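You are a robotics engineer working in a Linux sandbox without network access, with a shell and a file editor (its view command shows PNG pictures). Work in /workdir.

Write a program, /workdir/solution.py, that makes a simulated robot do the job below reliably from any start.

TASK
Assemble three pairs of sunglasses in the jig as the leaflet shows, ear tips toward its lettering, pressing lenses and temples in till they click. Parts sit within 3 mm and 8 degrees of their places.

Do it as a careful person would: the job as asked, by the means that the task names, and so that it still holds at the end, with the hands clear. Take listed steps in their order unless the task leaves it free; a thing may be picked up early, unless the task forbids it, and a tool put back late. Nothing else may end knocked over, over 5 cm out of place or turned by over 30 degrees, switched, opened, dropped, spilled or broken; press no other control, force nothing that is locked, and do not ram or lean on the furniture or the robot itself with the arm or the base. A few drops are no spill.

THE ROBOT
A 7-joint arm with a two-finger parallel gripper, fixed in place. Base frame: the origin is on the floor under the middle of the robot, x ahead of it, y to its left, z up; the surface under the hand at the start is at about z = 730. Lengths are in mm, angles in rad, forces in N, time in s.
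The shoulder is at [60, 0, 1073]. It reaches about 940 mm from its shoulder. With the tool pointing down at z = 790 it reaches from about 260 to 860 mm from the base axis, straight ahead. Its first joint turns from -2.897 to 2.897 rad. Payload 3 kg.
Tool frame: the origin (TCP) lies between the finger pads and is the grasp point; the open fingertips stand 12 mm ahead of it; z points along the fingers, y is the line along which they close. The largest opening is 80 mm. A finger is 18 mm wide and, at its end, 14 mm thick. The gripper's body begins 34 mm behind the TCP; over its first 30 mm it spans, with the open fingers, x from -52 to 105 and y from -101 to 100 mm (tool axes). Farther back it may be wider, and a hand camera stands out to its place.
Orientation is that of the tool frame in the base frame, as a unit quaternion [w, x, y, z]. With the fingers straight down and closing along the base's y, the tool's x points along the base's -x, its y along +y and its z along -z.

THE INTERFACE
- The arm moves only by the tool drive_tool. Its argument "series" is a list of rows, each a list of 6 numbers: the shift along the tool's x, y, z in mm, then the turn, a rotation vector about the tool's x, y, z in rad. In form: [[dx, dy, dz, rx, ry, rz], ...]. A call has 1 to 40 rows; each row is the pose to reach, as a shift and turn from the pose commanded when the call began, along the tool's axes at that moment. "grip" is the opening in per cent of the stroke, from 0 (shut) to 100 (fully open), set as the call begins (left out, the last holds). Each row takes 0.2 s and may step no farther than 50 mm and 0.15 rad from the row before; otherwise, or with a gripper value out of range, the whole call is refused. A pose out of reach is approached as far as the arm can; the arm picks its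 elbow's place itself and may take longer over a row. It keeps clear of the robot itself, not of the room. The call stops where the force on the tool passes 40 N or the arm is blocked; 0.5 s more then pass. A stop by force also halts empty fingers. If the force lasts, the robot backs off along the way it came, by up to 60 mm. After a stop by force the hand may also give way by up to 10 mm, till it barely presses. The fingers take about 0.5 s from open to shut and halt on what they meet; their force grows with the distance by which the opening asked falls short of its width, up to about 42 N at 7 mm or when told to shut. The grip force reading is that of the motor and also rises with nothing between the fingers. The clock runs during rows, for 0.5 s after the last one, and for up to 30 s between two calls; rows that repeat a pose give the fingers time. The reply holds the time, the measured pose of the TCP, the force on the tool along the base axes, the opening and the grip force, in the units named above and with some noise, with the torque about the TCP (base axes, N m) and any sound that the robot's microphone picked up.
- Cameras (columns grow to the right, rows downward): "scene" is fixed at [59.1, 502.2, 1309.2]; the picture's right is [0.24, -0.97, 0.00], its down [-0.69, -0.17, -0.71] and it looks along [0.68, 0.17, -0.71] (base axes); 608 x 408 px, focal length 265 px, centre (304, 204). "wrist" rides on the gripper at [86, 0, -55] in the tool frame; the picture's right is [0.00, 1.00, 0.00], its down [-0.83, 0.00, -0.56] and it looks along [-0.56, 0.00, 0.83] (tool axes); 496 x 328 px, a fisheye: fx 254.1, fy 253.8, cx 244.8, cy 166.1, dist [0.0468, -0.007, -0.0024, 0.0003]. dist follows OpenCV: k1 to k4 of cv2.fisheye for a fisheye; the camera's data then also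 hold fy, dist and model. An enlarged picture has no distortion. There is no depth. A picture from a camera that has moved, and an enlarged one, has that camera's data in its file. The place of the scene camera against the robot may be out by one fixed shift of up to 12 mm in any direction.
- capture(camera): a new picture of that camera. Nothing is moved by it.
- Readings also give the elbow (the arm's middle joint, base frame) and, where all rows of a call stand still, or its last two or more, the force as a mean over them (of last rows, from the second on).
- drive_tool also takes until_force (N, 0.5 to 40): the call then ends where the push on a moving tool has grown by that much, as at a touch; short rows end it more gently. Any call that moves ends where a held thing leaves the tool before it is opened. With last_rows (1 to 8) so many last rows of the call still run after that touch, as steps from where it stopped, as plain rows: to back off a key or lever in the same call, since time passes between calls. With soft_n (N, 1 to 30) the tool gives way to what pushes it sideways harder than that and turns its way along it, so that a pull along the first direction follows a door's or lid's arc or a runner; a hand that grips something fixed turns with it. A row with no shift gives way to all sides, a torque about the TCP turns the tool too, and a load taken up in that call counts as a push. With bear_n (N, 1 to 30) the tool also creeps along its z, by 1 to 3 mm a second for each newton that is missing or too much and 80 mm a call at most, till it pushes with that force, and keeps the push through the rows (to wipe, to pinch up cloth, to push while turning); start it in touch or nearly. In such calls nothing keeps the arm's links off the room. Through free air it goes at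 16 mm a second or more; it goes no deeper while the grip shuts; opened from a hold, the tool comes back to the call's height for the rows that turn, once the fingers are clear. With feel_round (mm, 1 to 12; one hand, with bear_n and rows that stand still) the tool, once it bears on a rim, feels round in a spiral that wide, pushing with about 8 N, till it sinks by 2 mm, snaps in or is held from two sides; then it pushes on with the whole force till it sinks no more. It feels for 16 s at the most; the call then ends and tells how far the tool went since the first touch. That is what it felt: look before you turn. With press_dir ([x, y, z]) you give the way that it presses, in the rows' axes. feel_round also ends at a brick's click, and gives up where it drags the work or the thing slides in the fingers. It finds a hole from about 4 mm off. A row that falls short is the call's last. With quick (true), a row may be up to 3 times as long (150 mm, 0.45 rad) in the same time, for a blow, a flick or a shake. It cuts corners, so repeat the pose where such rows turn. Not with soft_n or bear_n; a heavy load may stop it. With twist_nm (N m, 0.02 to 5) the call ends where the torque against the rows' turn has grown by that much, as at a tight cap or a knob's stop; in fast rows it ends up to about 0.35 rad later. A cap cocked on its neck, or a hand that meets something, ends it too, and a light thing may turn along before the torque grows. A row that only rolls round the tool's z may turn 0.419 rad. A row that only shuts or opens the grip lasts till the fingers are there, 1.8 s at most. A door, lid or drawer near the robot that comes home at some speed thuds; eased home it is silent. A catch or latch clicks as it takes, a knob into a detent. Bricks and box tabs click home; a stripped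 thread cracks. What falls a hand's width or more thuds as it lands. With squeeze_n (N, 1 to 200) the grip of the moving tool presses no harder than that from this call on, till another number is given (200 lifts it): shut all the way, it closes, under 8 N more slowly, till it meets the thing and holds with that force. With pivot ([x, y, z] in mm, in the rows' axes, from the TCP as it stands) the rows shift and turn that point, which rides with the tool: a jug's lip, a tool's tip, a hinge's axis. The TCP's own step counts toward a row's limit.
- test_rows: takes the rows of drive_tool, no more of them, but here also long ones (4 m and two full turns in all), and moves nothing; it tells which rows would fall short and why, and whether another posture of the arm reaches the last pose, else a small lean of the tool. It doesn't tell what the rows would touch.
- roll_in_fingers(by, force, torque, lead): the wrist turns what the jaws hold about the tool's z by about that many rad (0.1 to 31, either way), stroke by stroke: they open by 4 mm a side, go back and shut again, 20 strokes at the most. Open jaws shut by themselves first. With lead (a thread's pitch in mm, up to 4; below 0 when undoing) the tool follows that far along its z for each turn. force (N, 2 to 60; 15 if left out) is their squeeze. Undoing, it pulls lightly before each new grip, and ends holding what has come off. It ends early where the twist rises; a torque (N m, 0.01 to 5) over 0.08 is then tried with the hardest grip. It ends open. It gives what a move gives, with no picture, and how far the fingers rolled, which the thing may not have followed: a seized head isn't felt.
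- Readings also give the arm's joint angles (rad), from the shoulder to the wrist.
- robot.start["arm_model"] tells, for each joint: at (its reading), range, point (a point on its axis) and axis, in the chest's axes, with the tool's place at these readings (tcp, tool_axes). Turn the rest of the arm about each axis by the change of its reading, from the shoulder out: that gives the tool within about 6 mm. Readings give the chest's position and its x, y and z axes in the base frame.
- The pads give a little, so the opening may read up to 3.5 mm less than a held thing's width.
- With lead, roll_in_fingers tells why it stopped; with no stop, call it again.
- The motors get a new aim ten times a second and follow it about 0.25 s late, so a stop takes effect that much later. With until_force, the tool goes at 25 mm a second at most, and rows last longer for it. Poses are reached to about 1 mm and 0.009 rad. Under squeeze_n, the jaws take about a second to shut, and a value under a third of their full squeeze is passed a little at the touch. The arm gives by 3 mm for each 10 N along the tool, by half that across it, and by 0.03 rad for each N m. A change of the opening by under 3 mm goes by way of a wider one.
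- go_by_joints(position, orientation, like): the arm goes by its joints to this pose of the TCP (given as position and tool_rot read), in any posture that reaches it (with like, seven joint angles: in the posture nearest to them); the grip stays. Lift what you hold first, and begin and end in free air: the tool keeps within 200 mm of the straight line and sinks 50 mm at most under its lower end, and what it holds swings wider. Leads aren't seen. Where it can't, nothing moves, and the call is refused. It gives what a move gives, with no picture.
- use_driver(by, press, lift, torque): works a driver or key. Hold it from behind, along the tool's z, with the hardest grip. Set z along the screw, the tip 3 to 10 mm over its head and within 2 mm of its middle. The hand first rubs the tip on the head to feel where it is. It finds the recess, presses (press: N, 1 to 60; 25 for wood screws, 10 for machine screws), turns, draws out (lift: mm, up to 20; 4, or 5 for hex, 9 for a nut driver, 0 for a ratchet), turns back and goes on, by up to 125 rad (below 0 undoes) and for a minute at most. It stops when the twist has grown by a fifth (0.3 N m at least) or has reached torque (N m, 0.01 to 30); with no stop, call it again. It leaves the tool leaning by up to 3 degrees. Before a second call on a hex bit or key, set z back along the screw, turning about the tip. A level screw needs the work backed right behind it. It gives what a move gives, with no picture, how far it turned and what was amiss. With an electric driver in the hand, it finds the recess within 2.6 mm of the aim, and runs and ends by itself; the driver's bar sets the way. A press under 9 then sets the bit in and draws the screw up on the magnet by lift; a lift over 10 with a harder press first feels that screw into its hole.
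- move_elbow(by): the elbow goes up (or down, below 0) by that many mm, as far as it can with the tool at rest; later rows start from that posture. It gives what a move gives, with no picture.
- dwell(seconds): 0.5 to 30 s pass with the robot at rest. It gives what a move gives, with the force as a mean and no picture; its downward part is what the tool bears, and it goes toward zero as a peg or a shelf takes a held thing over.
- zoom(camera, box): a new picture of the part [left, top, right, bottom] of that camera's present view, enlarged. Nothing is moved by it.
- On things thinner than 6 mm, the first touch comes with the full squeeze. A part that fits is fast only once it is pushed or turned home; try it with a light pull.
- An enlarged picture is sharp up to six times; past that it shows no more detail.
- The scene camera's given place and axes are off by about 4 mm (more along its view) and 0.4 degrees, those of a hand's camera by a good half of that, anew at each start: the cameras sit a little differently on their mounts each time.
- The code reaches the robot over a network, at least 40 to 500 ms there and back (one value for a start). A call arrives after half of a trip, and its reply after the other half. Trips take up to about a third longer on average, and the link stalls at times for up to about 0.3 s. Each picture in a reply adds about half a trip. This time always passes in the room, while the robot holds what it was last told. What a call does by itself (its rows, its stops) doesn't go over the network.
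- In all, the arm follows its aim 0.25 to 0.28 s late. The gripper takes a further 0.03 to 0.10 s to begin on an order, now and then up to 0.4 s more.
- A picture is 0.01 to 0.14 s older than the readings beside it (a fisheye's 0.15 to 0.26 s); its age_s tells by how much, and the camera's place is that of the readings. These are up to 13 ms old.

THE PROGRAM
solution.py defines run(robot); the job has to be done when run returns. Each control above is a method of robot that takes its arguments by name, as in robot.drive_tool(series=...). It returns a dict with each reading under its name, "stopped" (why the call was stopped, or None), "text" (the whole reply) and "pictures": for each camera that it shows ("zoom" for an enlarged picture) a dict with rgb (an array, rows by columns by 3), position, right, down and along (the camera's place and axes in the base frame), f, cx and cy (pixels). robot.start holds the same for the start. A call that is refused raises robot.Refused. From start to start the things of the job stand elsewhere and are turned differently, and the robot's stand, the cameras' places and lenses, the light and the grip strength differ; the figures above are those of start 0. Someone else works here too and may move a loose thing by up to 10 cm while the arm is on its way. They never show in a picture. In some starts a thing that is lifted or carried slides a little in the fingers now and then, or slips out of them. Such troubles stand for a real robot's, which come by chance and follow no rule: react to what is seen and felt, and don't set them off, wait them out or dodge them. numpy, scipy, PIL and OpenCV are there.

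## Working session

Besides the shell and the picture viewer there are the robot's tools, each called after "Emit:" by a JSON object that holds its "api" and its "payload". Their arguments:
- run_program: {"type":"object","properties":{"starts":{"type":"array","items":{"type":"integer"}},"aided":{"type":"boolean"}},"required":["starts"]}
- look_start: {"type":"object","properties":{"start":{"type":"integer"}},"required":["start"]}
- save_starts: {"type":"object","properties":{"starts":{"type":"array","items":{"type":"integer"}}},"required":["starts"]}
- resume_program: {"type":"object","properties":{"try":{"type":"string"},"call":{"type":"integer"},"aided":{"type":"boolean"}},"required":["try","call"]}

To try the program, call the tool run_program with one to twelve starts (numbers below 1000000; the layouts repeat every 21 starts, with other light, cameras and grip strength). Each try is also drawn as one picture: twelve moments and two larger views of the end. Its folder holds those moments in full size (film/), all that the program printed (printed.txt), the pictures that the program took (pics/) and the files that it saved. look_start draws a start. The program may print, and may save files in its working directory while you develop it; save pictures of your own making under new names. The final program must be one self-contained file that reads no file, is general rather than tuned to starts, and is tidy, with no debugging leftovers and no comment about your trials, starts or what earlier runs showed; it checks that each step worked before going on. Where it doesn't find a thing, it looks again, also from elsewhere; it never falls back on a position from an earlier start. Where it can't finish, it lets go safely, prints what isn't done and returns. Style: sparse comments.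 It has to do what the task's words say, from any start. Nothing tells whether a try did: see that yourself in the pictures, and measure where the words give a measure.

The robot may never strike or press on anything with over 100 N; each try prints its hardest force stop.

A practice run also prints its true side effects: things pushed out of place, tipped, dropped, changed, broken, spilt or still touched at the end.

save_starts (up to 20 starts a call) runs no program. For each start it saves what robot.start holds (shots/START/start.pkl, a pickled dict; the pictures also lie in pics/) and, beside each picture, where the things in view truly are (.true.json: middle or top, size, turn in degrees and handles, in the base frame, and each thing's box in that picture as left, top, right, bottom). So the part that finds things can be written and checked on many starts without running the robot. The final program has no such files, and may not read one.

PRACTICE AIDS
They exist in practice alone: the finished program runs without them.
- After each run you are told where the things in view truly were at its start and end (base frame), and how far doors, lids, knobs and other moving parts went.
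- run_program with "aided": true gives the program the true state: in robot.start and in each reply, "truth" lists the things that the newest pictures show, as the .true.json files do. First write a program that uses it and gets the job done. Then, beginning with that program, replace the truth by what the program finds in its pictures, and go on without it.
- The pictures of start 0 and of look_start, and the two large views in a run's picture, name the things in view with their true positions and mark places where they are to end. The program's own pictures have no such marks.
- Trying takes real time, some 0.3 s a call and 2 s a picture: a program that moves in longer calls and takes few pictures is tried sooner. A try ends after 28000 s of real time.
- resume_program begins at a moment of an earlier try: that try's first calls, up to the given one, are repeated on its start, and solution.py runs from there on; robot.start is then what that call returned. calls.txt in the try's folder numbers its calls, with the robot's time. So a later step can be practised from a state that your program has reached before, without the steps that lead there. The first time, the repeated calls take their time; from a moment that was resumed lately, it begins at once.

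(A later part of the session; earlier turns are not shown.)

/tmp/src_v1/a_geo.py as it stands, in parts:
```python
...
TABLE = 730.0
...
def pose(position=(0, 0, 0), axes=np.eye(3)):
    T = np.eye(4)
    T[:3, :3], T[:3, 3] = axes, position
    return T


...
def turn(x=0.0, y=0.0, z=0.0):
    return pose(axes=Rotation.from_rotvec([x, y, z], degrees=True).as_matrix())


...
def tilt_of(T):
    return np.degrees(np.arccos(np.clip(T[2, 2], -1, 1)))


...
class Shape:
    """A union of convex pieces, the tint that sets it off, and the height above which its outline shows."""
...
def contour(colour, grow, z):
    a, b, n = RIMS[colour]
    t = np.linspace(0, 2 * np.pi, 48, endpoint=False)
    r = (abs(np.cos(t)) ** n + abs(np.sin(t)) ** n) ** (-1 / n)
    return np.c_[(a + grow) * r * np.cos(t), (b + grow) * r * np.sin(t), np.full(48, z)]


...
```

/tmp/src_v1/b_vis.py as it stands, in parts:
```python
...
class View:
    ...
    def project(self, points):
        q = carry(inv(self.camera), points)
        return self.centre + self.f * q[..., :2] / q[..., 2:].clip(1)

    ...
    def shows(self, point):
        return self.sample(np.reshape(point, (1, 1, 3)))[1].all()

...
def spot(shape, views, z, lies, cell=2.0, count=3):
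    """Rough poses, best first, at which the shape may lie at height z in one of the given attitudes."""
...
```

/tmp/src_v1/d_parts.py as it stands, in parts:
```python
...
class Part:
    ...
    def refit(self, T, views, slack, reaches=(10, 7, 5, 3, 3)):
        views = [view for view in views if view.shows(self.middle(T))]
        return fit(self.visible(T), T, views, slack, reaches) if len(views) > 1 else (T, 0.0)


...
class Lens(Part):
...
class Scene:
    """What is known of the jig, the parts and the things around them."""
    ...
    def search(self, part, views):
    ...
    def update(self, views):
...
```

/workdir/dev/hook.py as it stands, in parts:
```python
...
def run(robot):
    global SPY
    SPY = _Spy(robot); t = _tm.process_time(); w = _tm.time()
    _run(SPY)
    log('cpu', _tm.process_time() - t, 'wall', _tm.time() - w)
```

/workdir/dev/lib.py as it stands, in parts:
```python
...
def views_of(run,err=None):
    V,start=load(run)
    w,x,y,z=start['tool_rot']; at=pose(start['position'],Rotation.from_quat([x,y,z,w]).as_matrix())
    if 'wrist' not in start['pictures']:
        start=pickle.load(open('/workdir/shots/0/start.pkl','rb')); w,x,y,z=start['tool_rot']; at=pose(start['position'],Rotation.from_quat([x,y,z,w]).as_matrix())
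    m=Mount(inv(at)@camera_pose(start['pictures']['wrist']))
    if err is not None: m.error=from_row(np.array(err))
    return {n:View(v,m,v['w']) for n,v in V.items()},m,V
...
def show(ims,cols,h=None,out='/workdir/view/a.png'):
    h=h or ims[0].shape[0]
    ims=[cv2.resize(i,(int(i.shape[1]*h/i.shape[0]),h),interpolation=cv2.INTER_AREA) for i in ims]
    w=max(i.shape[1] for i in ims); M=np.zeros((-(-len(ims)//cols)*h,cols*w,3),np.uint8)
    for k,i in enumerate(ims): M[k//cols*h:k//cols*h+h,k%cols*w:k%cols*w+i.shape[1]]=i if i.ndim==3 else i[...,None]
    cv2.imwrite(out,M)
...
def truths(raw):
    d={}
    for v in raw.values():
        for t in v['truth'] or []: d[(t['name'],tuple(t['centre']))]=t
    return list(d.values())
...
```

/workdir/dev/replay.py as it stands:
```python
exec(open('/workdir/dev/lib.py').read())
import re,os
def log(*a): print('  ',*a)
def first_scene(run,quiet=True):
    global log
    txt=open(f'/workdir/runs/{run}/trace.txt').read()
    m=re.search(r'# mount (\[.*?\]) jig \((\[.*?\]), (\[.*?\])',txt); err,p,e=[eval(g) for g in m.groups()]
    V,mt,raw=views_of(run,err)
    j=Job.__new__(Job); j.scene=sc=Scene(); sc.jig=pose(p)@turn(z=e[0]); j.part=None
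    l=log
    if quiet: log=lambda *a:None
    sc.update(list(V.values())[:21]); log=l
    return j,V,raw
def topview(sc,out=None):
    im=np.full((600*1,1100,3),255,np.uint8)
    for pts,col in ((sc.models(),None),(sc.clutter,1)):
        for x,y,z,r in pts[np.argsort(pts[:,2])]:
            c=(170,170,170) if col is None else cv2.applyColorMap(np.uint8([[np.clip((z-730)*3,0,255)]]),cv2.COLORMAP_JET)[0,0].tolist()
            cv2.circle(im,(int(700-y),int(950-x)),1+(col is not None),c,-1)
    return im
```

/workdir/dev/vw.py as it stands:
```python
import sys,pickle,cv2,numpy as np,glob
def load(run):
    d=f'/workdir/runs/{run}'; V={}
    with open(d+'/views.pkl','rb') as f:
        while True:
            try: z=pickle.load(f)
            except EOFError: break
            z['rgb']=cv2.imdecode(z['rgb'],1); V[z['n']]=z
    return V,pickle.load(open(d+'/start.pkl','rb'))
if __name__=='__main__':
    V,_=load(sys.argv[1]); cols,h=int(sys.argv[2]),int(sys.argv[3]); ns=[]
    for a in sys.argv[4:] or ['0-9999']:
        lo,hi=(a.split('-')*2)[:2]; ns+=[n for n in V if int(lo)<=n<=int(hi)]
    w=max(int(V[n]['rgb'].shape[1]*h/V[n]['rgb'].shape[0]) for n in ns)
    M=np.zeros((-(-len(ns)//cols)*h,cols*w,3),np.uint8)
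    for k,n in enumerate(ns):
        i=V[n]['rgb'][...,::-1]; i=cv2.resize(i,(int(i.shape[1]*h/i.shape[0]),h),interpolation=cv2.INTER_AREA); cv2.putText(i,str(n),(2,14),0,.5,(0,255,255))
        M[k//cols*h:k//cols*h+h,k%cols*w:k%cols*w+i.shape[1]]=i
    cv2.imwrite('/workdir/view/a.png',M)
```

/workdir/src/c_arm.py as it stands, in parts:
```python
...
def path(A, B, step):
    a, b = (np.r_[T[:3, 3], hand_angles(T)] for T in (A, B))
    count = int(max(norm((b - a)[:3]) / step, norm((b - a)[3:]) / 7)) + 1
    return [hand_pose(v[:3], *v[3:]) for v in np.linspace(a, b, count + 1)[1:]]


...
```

View /workdir/view/a.png

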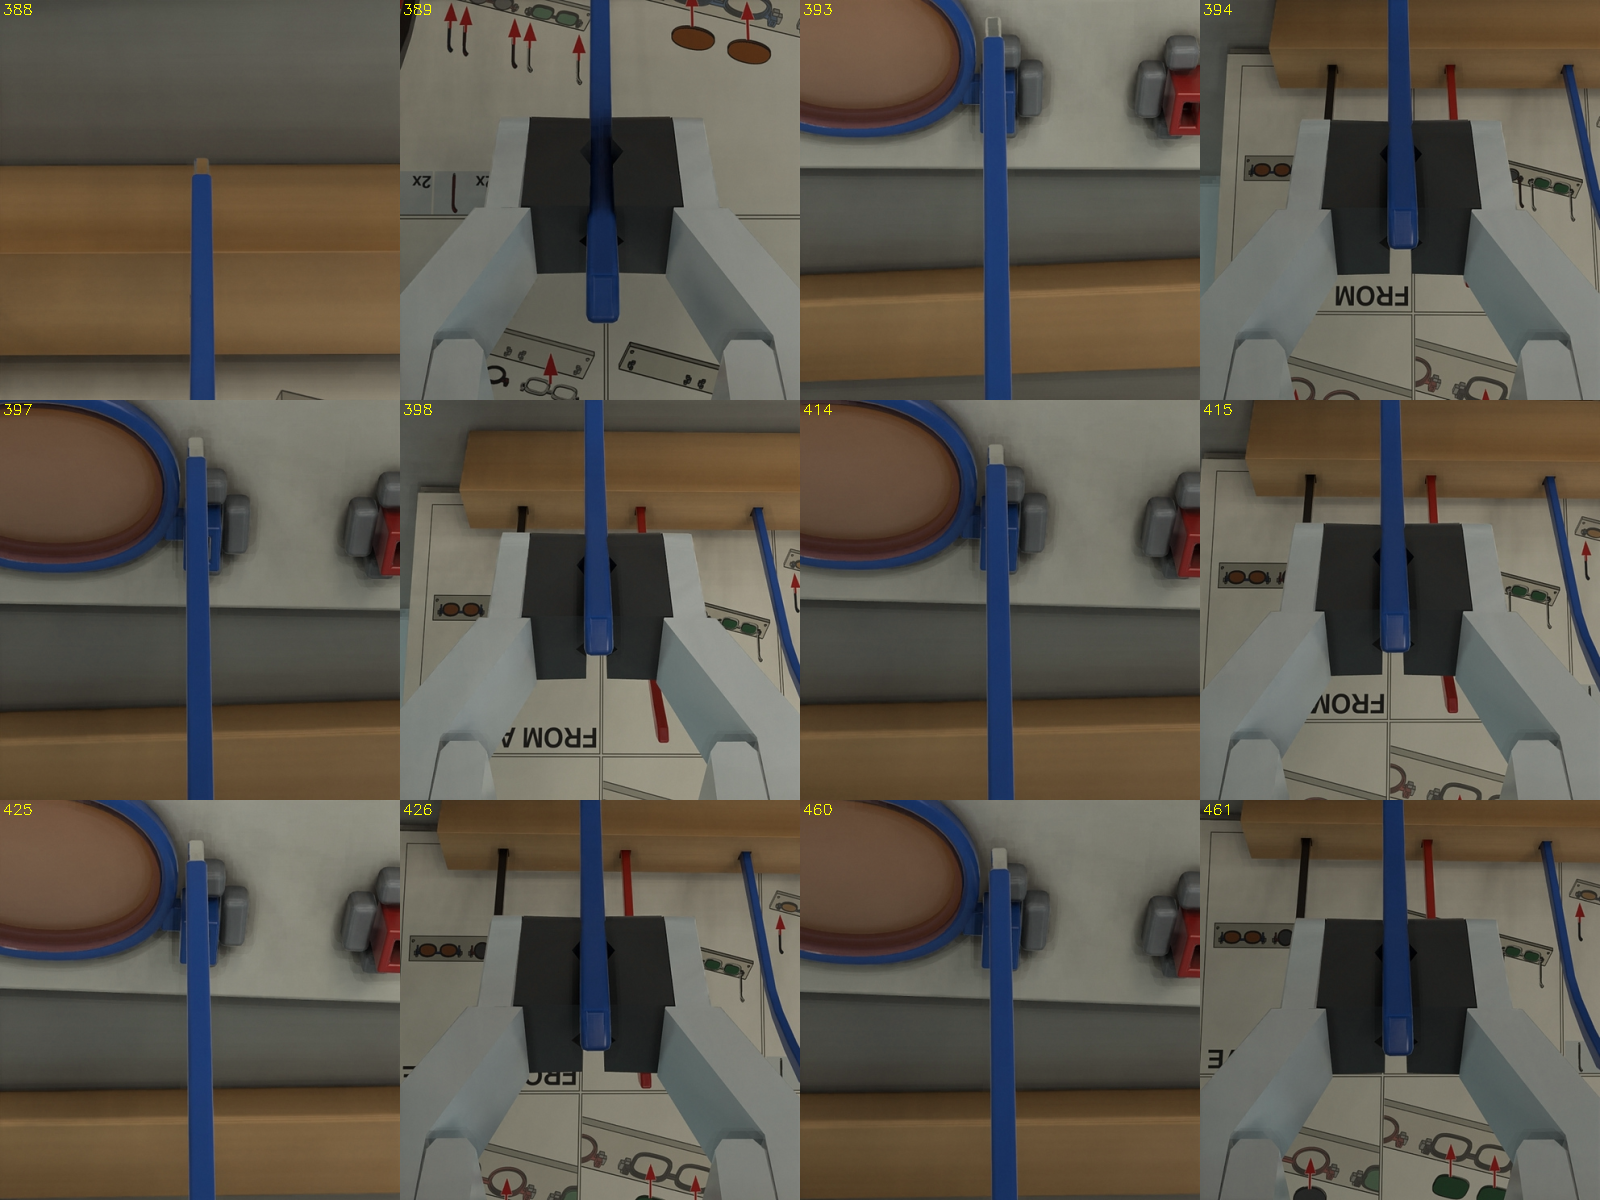

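```bash
cd /workdir; cat > /tmp/a.py <<'E'
import sys,re; sys.path.insert(0,'/workdir/dev')
from vw import *
V,_=load('014_start11')
for n in (388,389,393,394,397,414):
    print(n,np.round(V[n]['position'],1),[(t['centre'],t['yaw'],t['tilt'],t['foot_top_z']) for t in V[n]['truth'] if t['name']=='blue temple'])
print(V[393]['truth'][0])
for f in sorted(glob.glob('/workdir/runs/01[34]_*/trace.txt')):
    name=None
    for l in open(f):
        if l.startswith('# plan'): name=l[7:25]; k=0
        if l[0]!='#': n=l.split()[0]
        if l.startswith('# in hand'):
            k+=1
            v=[float(x) for x in re.findall(r'-?\d+\.?\d*',l)]
            if len(v)<8 or np.linalg.norm(v[2:5])>2.2 or np.linalg.norm(v[5:])>3: print(f[14:25],n,name,k,v)
        if 'left the t' in l and l[0]!='#': print(f[14:25],name,l[:110])
E
python /tmp/a.py; grep -n -B9 "in hand 0.45" runs/014_start17/trace.txt | cut -c1-170; grep -n -B6 -A1 "TROUBLE red" runs/014_start2/trace.txt | cut -c1-170;  grep "search red frame" runs/014_start2/trace.txt
```

```text
388 [671.2 270.6 929.3] [([768.0, 271.0, 851.0], -90.0, 2, [782.0, 920.0]), ([829.0, 152.0, 804.0], -90.0, 2, [735.0, 873.0])]
389 [671.2 270.6 929.3] [([768.0, 271.0, 851.0], -90.0, 2, [782.0, 920.0]), ([829.0, 152.0, 804.0], -90.0, 2, [735.0, 873.0])]
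393 [564.2  63.3 928.3] [([647.0, 63.0, 835.0], -90.0, 12, [765.0, 905.0]), ([829.0, 152.0, 804.0], -90.0, 2, [735.0, 873.0])]
394 [564.2  63.2 928.3] [([647.0, 63.0, 835.0], -90.0, 12, [765.0, 905.0]), ([829.0, 152.0, 804.0], -90.0, 2, [735.0, 873.0])]
397 [571.8  60.4 914.2] [([653.0, 62.0, 820.0], -89.0, 13, [750.0, 890.0]), ([829.0, 152.0, 804.0], -90.0, 2, [735.0, 873.0])]
414 [567.1  58.6 910.7] [([652.0, 62.0, 821.0], -88.0, 11, [751.0, 891.0]), ([829.0, 152.0, 804.0], -90.0, 2, [735.0, 873.0])]
{'name': 'black frame front', 'centre': [660.0, 355.0, 748.0], 'size': [145.0, 48.0, 13.0], 'yaw': -90.0, 'tilt': 0, 'foot_top_z': [742.0, 755.0]}
013_start0/ 128 blue frame front [ 1 [0.53, -20.0, 0.56, 0.19, -20.16, -0.82, -8.84, 1.4]
013_start0/ blue frame front [ 129 drive [-0.0, -0.4, -17.1, 1]  -> [505.6, 369.2, 772.5] F [-0.7, -1.0, 0.8] w 0.0 32.5 t 211.2 ['stopped in
013_start0/ blue frame front [ 186 drive [90.1, -412.4, 1.5, 15]  -> [576.5, 190.8, 787.1] F [1.2, -3.5, -0.5] w 10.7 0.1 t 294.9 ['stopped i
013_start7/ 113 blue frame front [ 1 [0.95, 0.0, -0.69, 1.03, -0.12, 0.09, 0.14, 3.42]
013_start7/ grey lens [0.08 0. 207 drive [298.0, -152.3, 1.7, 12]  -> [661.3, -10.0, 790.5] F [-0.6, -0.7, -0.8] w 22.2 0.0 t 295.1 ['stopped
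014_start11 284 orange lens [0.03  1 [1.0, 0.0, -1.34, 0.34, 0.64, 0.08, 0.5, 3.03]
014_start11 394 blue temple [0.26  2 [0.94, 0.0, 0.74, -4.57, 0.68, -1.31, -0.42, 0.67]
014_start11 398 blue temple [0.26  3 [0.9, 0.0, 0.26, -2.31, -2.09, -0.8, -0.38, -3.15]
014_start11 426 blue temple [0.26  5 [0.86, 0.0, 0.56, -2.48, -0.22, 0.39, -0.16, -1.08]
014_start11 446 blue temple [0.26  6 [0.87, 0.0, 0.13, -1.96, -1.07, 0.04, -0.01, -0.53]
014_start11 461 blue temple [0.26  7 [0.93, 0.0, -0.27, -1.67, -1.48, 0.3, 0.01, -0.61]
014_start11 474 blue temple [0.26  8 [0.95, 0.0, 0.42, -2.48, -0.76, 0.68, -0.03, -0.59]
014_start16 132 black frame front  1 [0.8, 0.0, 2.07, 0.74, -1.51, 1.28, -1.62, 2.92]
014_start16 462 blue temple [0.25  1 [0.99, 0.0, -0.81, 1.28, 1.64, -0.04, 0.41, 0.87]
014_start16 576 red temple [0.23 0 1 [1.0, 0.0, -0.44, 2.19, 1.07, -0.03, 0.37, 0.69]
014_start16 607 black temple [0.29 1 [1.0, 0.0, 0.51, 2.25, 0.86, 0.01, 0.01, 0.54]
014_start17 114 blue frame front [ 1 [0.83, 0.0, 1.66, 4.64, 0.42, -0.28, -0.75, 8.92]
014_start17 blue frame front [ 116 drive [281.8, -24.3, 31.9, 10]  -> [527.6, 400.5, 796.0] F [-0.7, 2.5, 1.7] w 0.0 18.8 t 193.8 ['stopped i
014_start17 240 red frame front [0 1 [0.45, -20.0]
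014_start17 red frame front [0 241 drive [0.0, 0.0, 0.0, 1] {'grip': 0.0, 'squeeze_n': 25} -> [413.4, -15.4, 768.0] F [0.1, 0.9, -0.4] w 0.0 
014_start17 grey lens [0.08 0. 495 drive [294.4, -132.0, 0.9, 11]  -> [629.6, 259.8, 792.3] F [2.2, -3.6, -0.5] w 11.0 0.1 t 748.1 ['stopped 
014_start19 138 black frame front  1 [0.9, 0.0, -0.34, 1.83, -6.0, -0.03, 0.54, 5.78]
014_start3/ red frame front [2 113 drive [8.8, -0.0, -23.4, 4] {'soft_n': 30} -> [640.4, 31.7, 773.6] F [0.0, -0.3, 1.3] w 0.0 0.1 t 164.5 ['
014_start3/ 215 red frame front [2 1 [0.95, 0.0, 4.0, -1.58, -3.33, 1.1, -1.96, -0.61]
014_start3/ 234 blue frame front [ 1 [0.89, 0.0, 0.76, 0.05, -2.3, -0.29, 0.52, -1.52]
014_start5/ 95 blue frame front [ 1 [0.94, 0.0, -0.25, 3.14, -6.75, 0.85, 1.52, 8.78]
014_start5/ 529 red temple [0.25 0 1 [1.0, 0.0, 0.61, 2.23, 0.44, -0.15, -0.3, 1.1]
014_start8/ 449 red temple [0.59 0 1 [0.98, 0.0, 0.52, 2.14, 1.11, 0.24, 0.0, 0.94]
014_start9/ 556 black temple [0.3  3 [1.0, 0.0, 0.13, -2.18, 0.42, 0.24, -0.34, -0.5]
292-233 dwell 0 {'seconds': 0.5} -> [413.9, -14.9, 788.4] F [-0.3, -0.4, 0.2] w 40.3 0.0 t 370.1 
293-234 zoom
294-# before pick 0.95 ([0.35, 0.13, -0.04], [0.06, 0.1, 0.05])
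295-235 go_by [413.4, -15.2, 756.7]  -> [413.5, -15.5, 757.1] F [0.1, -0.9, 0.5] w 40.3 0.0 t 371.8 
296-236 drive [0.0, 0.0, 14.0, 10] {'until_force': 4, 'soft_n': 30} -> [413.0, -15.7, 742.8] F [-0.6, 0.3, 0.2] w 40.3 0.0 t 374.6 
297-237 drive [0.0, 0.0, 0.0, 1] {'grip': 0.0, 'squeeze_n': 25} -> [413.2, -15.8, 742.5] F [-0.5, 0.0, 0.5] w 28.9 21.4 t 376.0 
298-238 drive [0.4, 0.1, -25.0, 4] {'soft_n': 30} -> [412.9, -14.8, 768.3] F [-0.5, 0.5, -0.6] w 29.4 0.0 t 377.7 
299-239 dwell 0 {'seconds': 0.5} -> [413.3, -15.4, 768.0] F [-0.3, -0.8, -0.1] w 0.0 20.5 t 379.0 
300-240 zoom
301:# in hand 0.45 -20 False
248-200 drive [0.1, 0.1, -12.0, 1]  -> [658.2, 455.3, 810.9] F [-0.3, 0.1, -0.7] w 40.2 0.1 t 317.8 
249-201 drive [51.2, 388.2, 3.6, 24]  -> [711.2, 68.0, 810.9] F [0.3, -0.8, 0.0] w 40.2 0.1 t 323.5 
250-202 drive [4.5, 1.3, 12.6, 1]  -> [710.9, 67.4, 797.8] F [-0.4, -0.2, 1.0] w 40.2 0.0 t 324.5 
251-203 dwell 0 {'seconds': 0.5} -> [710.9, 67.4, 798.0] F [0.1, 0.3, -0.1] w 40.2 0.1 t 325.8 
252-204 zoom
253-# before pick 0.27 ([-2.52, 2.29, -0.0], [0.78, -0.01, -0.03])
254:# TROUBLE red frame front it is not where it was
255-205 drive [-88.0, -26.2, -245.3, 6]  -> [712.4, 65.2, 1059.4] F [-0.2, 0.3, -1.1] w 40.2 0.2 t 328.4 
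# search red frame front 0.82 ([731.27, 66.86, 743.82], [104.03, 5.93, -19.68])
# search red frame front 0.79 ([721.02, 62.23, 739.9], [90.14, 0.22, -19.57])
```

```bash
cd /workdir
grep "^#" runs/014_start17/trace.txt | grep -v "confirm" | tr -d '[](),' | cut -c3-130 | tail -14; cat > /tmp/a.py <<'E'
exec(open('/workdir/dev/replay.py').read())
V,m,raw=views_of('014_start17',[0.0529,3.4015,-2.453,-0.0009,0.0011,-0.0017])
def crops(vs,p,r=60):
    out=[]
    for v in vs:
        if v.shows(p):
            u,w=v.project(np.array(p,float)).astype(int); im=cv2.copyMakeBorder(v.rgb[...,::-1].astype(np.uint8),r,r,r,r,0)
            out.append(cv2.resize(im[w:w+2*r,u:u+2*r],(300,300),interpolation=cv2.INTER_CUBIC))
    return out
vs=list(V.values())
ims=crops(vs[:21],(525,483,754))+crops(vs[:21],(520,243,754))[:3]+crops(vs[-21:],(659,191,748))[:6]
print([t for t in list(raw.values())[-4]['truth'] if 'grey' in t['name']])
show(ims,6)
E
python /tmp/a.py
```

```text
search grey lens 0.66 524.98 483.02 752.26 90.03 -0.07 0.41
plan grey lens 0.08 0.   0.0 0.0 13.2 180.0 0.0 180.0  0.  0. 90. 660.73 190.79 743.99 89.92 0.0 0.0 True
before pick 0.58 0.37 0.5 -0.02 0.74 0.38 -0.13
in hand 0.79 0 0.62 -0.72 -0.19 0.72 -0.57 -0.88
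TROUBLE grey lens stopped in row 10: the held thing left the tool; the commanded pose is now the measured one
search grey lens 0.5 False
search grey lens 0.5 False
search grey lens 0.63 658.91 191.41 742.78 90.73 1.01 12.33
search grey lens 0.65 660.05 192.35 740.42 90.77 2.31 11.41
search grey lens 0.65 660.05 192.35 740.42 90.77 2.31 11.41
TROUBLE grey lens no way to grasp it
TROUBLE grey lens no way to grasp it
TROUBLE grey lens no way to grasp it
cpu 180.396757828 wall 1159.3359191417694
[]
```

View /workdir/view/a.png

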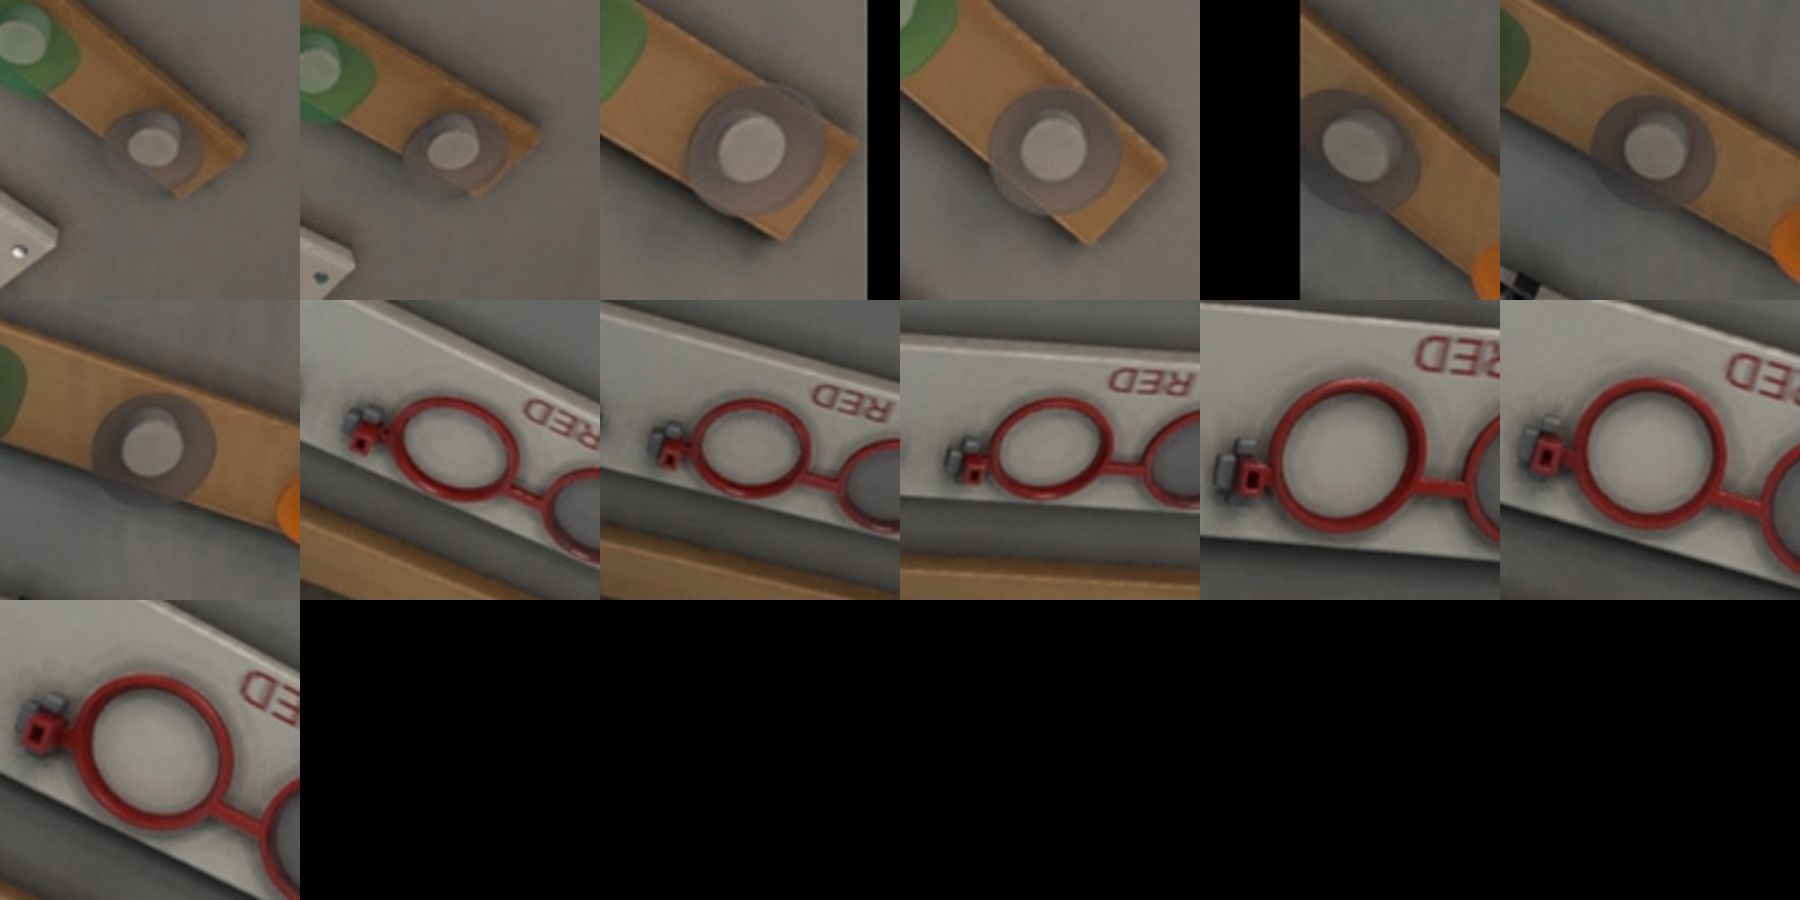

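```bash
cd /workdir; cat >> dev/replay.py <<'E'
def crops(vs,p,r=60,s=300):
    out=[]
    for v in vs:
        if v.shows(p):
            u,w=v.project(np.array(p,float)).astype(int); im=cv2.copyMakeBorder(v.rgb[...,::-1].astype(np.uint8),r,r,r,r,0)
            out.append(cv2.resize(im[w:w+2*r,u:u+2*r],(s,s),interpolation=cv2.INTER_CUBIC))
    return out
def run_views(run):
    txt=open(f'/workdir/runs/{run}/trace.txt').read()
    m=re.search(r'# mount (\[.*?\]) jig \((\[.*?\]), (\[.*?\])',txt); err,p,e=[eval(g) for g in m.groups()]
    V,mt,raw=views_of(run,err); return V,raw,pose(p)@turn(z=e[0])
def sweeps(V):
    ns=[n for n,v in V.items() if v.tool[2,3]>985]; return [ns[i:i+21] for i in range(0,len(ns),21)]
E
cat > /tmp/a.py <<'E'
exec(open('/workdir/dev/replay.py').read())
V,raw,jig=run_views('014_start17'); ns=sweeps(V)[-1]
tr=[t for t in truths({n:raw[n] for n in ns}) if 'lens' in t['name']]; print([(t['name'],t['centre'],t['tilt']) for t in tr])
p=[t['centre'] for t in tr if ('round' in t['name'] or 'gr' in t['name'] or 'smoke' in t['name']) and 'green' not in t['name'] and abs(t['centre'][0]-660)>3][0]
ims=crops([V[n] for n in ns],p)[:6]
V,raw,jig=run_views('013_start7'); ns=sweeps(V)[1]
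tr=[t for t in truths({n:raw[n] for n in ns}) if 'lens' in t['name']]; print([(t['name'],t['centre'],t['tilt']) for t in tr])
for t in tr:
    if 'green' not in t['name'] and t['centre'][2]<750 and 'board' not in t['name']: ims+=crops([V[n] for n in ns],t['centre'])[:6]
show(ims,6)
E
python /tmp/a.py
```

```text
[('square sun lens', [660.0, 371.0, 746.0], 0), ('square sun lens', [660.0, 440.0, 746.0], 0), ('round sun lens', [573.0, 379.0, 732.0], 0), ('round sun lens', [660.0, 260.0, 746.0], 0), ('oval sun lens', [521.0, 324.0, 754.0], 0), ('oval sun lens', [517.0, 84.0, 754.0], 0), ('lens board', [520.0, 284.0, 741.0], 0)]
[('square sun lens', [660.0, 240.0, 746.0], 0), ('square sun lens', [660.0, 171.0, 746.0], 0), ('round sun lens', [648.0, 15.0, 749.0], 0), ('round sun lens', [660.0, 60.0, 746.0], 0), ('oval sun lens', [518.0, 129.0, 754.0], 0), ('oval sun lens', [533.0, -110.0, 754.0], 0), ('lens board', [521.0, 89.0, 741.0], 0)]
```

View /workdir/view/a.png

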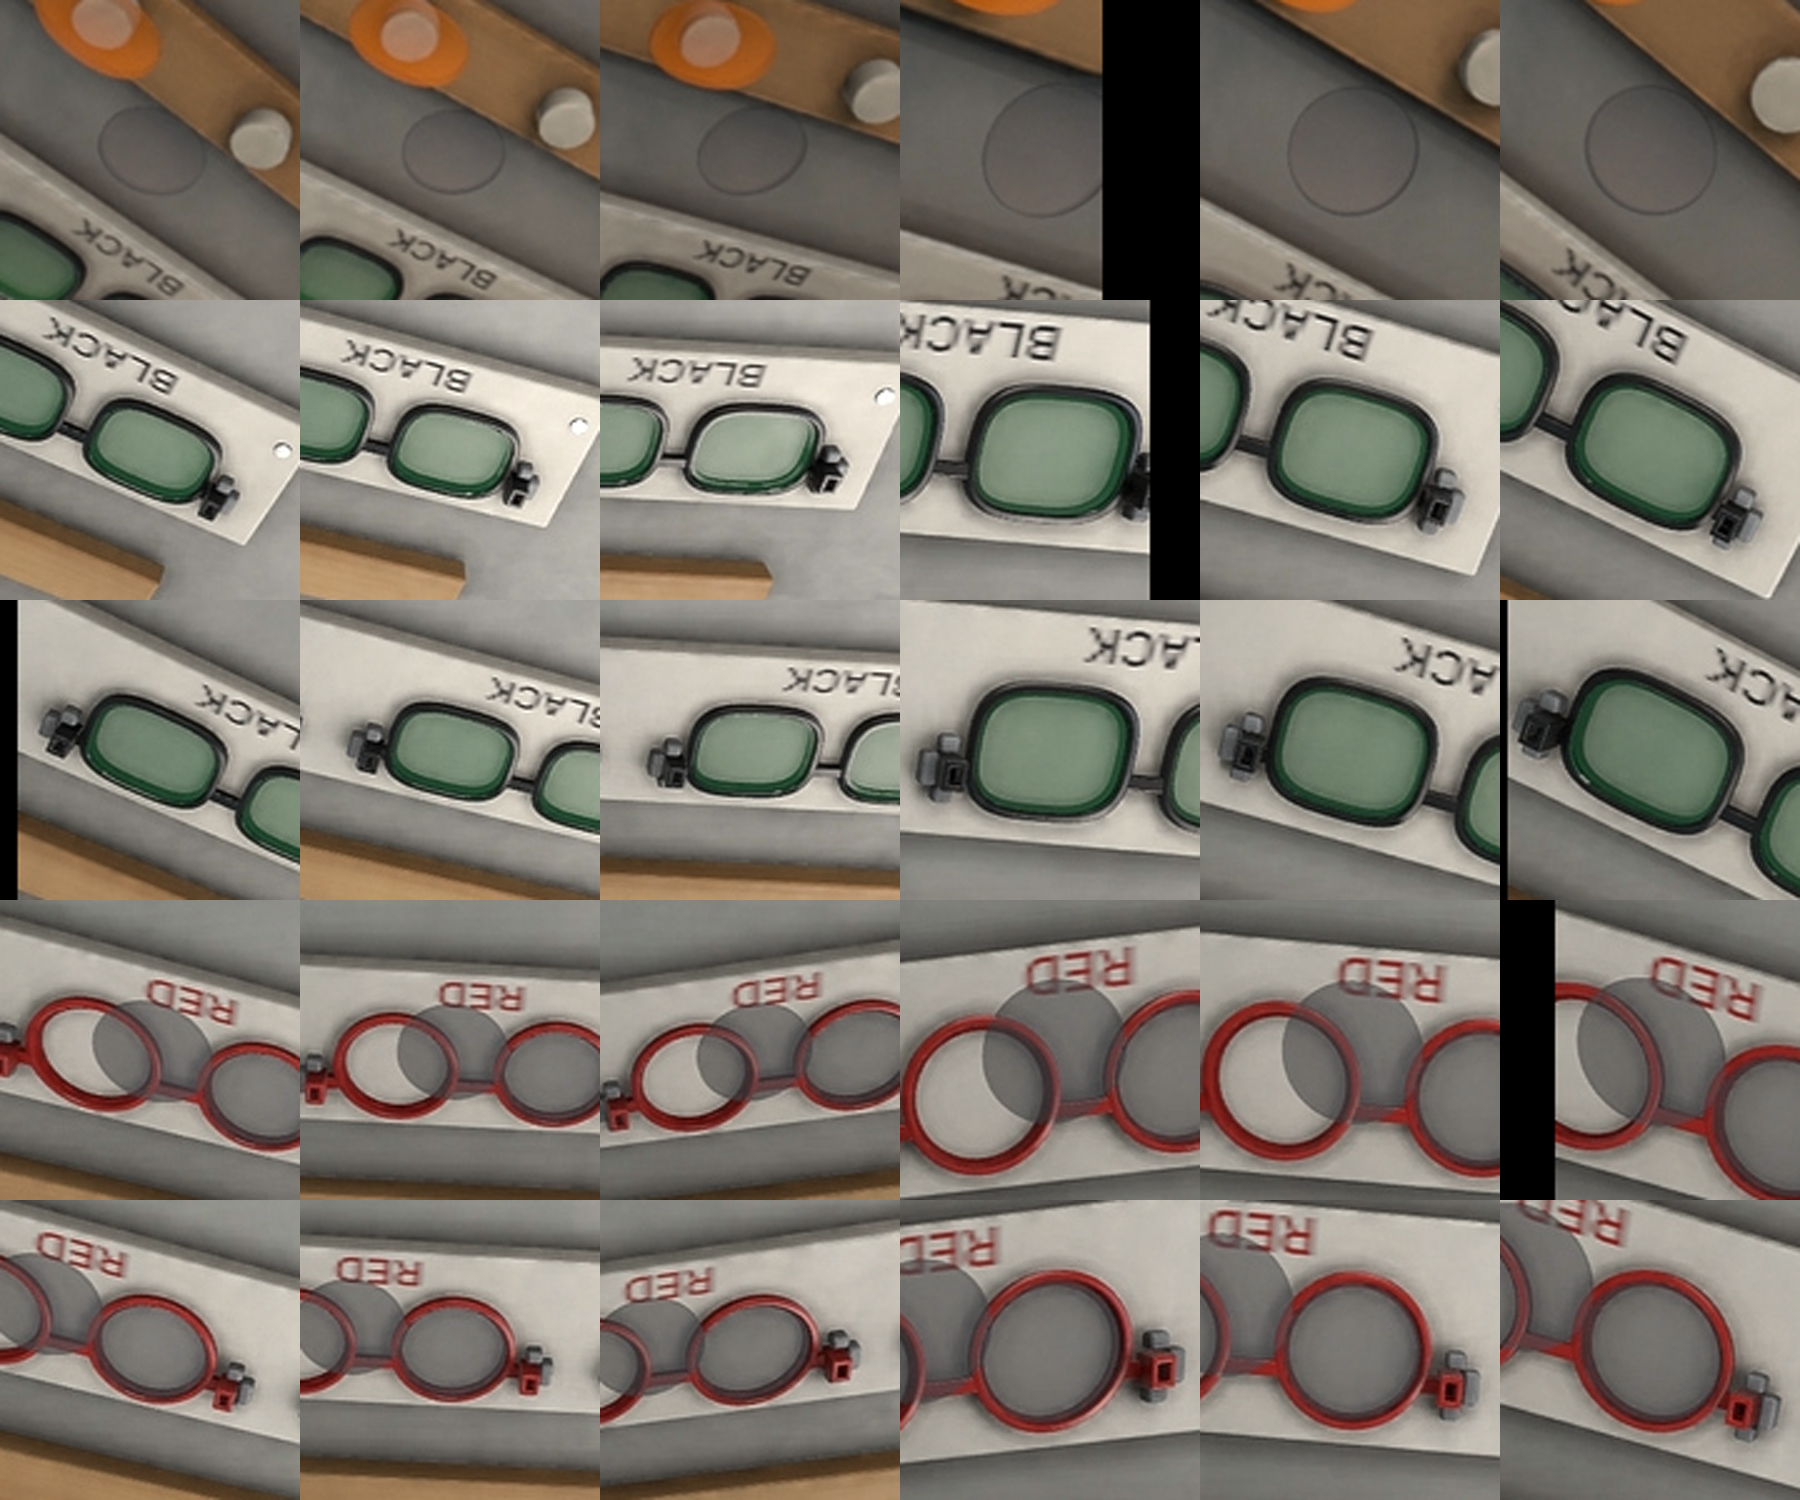

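```bash
cd /workdir
cat > /tmp/a.py <<'E'
exec(open('/workdir/dev/replay.py').read())
import cProfile,pstats
V,raw,jig=run_views('014_start17'); S=sweeps(V)
sc=Scene(); sc.jig=jig; vs=[V[n] for n in S[0]]
log=lambda *a:None
cProfile.run('sc.update(vs)','/tmp/p')
pstats.Stats('/tmp/p').sort_stats('cumtime').print_stats(22)
E
python /tmp/a.py | cut -c1-150 | tail -28
```

```text
   Ordered by: cumulative time
   List reduced from 323 to 22 due to restriction <22>

   ncalls  tottime  percall  cumtime  percall filename:lineno(function)
        1    0.000    0.000   40.990   40.990 {built-in method builtins.exec}
        1    0.000    0.000   40.990   40.990 <string>:1(<module>)
        1    0.030    0.030   40.990   40.990 /workdir/src/d_parts.py:142(update)
       15    0.002    0.000   26.561    1.771 /workdir/src/d_parts.py:129(search)
       11    1.132    0.103   15.636    1.421 /workdir/src/b_vis.py:180(spot)
        1    2.008    2.008   14.397   14.397 /workdir/src/b_vis.py:220(relief)
       14    0.000    0.000   12.888    0.921 /workdir/src/d_parts.py:73(guesses)
        8    0.020    0.002   12.887    1.611 /workdir/src/d_parts.py:69(spots)
     6678   12.478    0.002   12.478    0.002 {warpPerspective}
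     1659    0.158    0.000    8.216    0.005 /workdir/src/b_vis.py:59(sample)
     5787    3.201    0.001    6.479    0.001 /workdir/src/b_vis.py:45(project)
       57    0.002    0.000    6.256    0.110 /workdir/src/d_parts.py:32(refit)
       53    0.014    0.000    6.174    0.116 /workdir/src/b_vis.py:131(fit)
     2064    0.082    0.000    5.967    0.003 /workdir/src/b_vis.py:106(mismatch)
     1985    0.004    0.000    4.970    0.003 /workdir/src/b_vis.py:135(<genexpr>)
       12    0.000    0.000    4.629    0.386 /workdir/src/d_parts.py:95(guesses)
        6    0.360    0.060    4.628    0.771 /workdir/src/b_vis.py:207(spot_upright)
     2064    0.771    0.000    3.352    0.002 /workdir/src/b_vis.py:68(outline)
      166    2.929    0.018    2.929    0.018 {filter2D}
    17723    2.889    0.000    2.897    0.000 /workdir/src/a_geo.py:55(carry)
        6    0.002    0.000    2.772    0.462 /workdir/src/d_parts.py:47(guesses)
     2064    0.516    0.000    1.833    0.001 /workdir/src/b_vis.py:89(edges)
```

```bash
cd /workdir; cat > /tmp/a.py <<'E'
exec(open('/workdir/dev/replay.py').read())
V,raw,jig=run_views('014_start17'); S=sweeps(V)
L=Lens('red')
rings=np.array([contour('red',g,2) for g in (-1.3,0.2)])
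ring=Shape([rings[:,[i-1,i]].reshape(-1,3) for i in range(48)],'black')
for name,ns,hs in (('last',S[-1],(0,)),('first',S[0],(22,))):
  vs=[V[n] for n in ns]
  for h in hs:
    for sh in (L.shape,ring):
        for T in spot(sh,vs,TABLE+h+2,[turn(z=90)],1.5,6):
            out=[]
            for tint in ('grey','black'):
                L.shape.tint=tint
                F,s=L.refit(T,vs,(8,8,8,20,20,10)); F2,s2=L.refit(T,vs,(3,3,1,2,2,2),(4,3,3))
                out.append((round(s,2),np.round(F[:3,3]).tolist(),round(tilt_of(F)),round(s2,2)))
            L.shape.tint='grey'
            print(name,h,sh.tint,T[:2,3],*out)
E
python /tmp/a.py
```

```text
last 0 grey [ 876.5 -482. ] (0.0, [876.0, -482.0, 730.0], 0, 0.0) (0.0, [876.0, -482.0, 730.0], 0, 0.0)
last 0 grey [ 864.5 -473. ] (0.0, [864.0, -473.0, 730.0], 0, 0.0) (0.0, [864.0, -473.0, 730.0], 0, 0.0)
last 0 grey [ 684.5 -114.5] (0.3, [685.0, -115.0, 730.0], 16, 0.2) (0.28, [683.0, -113.0, 733.0], 9, 0.26)
last 0 grey [ 572. -332.] (0.27, [570.0, -336.0, 729.0], 15, 0.08) (0.24, [572.0, -336.0, 731.0], 10, 0.11)
last 0 grey [803.  401.5] (0.42, [799.0, 399.0, 729.0], 20, 0.14) (0.42, [799.0, 399.0, 729.0], 20, 0.15)
last 0 grey [527. 160.] (0.24, [526.0, 157.0, 725.0], 31, 0.14) (0.3, [522.0, 159.0, 735.0], 26, 0.19)
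last 0 black [572. 379.] (0.73, [573.0, 379.0, 729.0], 2, 0.72) (0.75, [573.0, 379.0, 729.0], 2, 0.74)
last 0 black [ 873.5 -483.5] (0.0, [874.0, -484.0, 730.0], 0, 0.0) (0.0, [874.0, -484.0, 730.0], 0, 0.0)
last 0 black [666.5 191.5] (0.64, [660.0, 192.0, 740.0], 12, 0.33) (0.65, [660.0, 192.0, 745.0], 4, 0.3)
last 0 black [668. 442.] (0.35, [663.0, 439.0, 738.0], 11, 0.23) (0.34, [663.0, 447.0, 738.0], 15, 0.19)
last 0 black [668. 376.] (0.41, [662.0, 378.0, 740.0], 10, 0.19) (0.41, [662.0, 378.0, 740.0], 9, 0.2)
last 0 black [666.5 262. ] (0.87, [660.0, 260.0, 745.0], 2, 0.23) (0.81, [660.0, 260.0, 745.0], 2, 0.29)
first 22 grey [521. 244.] (0.83, [520.0, 244.0, 752.0], 1, 0.83) (0.83, [520.0, 244.0, 752.0], 1, 0.82)
first 22 grey [ 848. -467.] (0.0, [848.0, -467.0, 752.0], 0, 0.0) (0.0, [848.0, -467.0, 752.0], 0, 0.0)
first 22 grey [ 665.  -480.5] (0.34, [665.0, -482.0, 753.0], 22, 0.16) (0.36, [665.0, -482.0, 754.0], 24, 0.14)
first 22 grey [528.5 484. ] (0.65, [525.0, 483.0, 752.0], 1, 0.65) (0.66, [525.0, 483.0, 752.0], 1, 0.66)
first 22 grey [707.   14.5] (0.44, [714.0, 12.0, 742.0], 9, 0.22) (0.44, [714.0, 11.0, 743.0], 10, 0.23)
first 22 grey [702.5 400. ] (0.24, [707.0, 402.0, 745.0], 17, 0.24) (0.26, [709.0, 402.0, 746.0], 6, 0.25)
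first 22 black [638. 211.] (0.32, [638.0, 214.0, 746.0], 20, 0.18) (0.32, [638.0, 214.0, 746.0], 22, 0.18)
first 22 black [ 845.  -468.5] (0.0, [845.0, -468.0, 752.0], 0, 0.0) (0.0, [845.0, -468.0, 752.0], 0, 0.0)
first 22 black [674.  19.] (0.4, [683.0, 18.0, 743.0], 21, 0.22) (0.38, [680.0, 18.0, 748.0], 13, 0.27)
first 22 black [ 854.  -453.5] (0.0, [854.0, -454.0, 752.0], 0, 0.0) (0.0, [854.0, -454.0, 752.0], 0, 0.0)
first 22 black [527.  482.5] (0.65, [525.0, 483.0, 752.0], 0, 0.65) (0.66, [525.0, 483.0, 752.0], 1, 0.66)
first 22 black [387.5 701.5] (0.0, [388.0, 702.0, 752.0], 0, 0.0) (0.0, [388.0, 702.0, 752.0], 0, 0.0)
```

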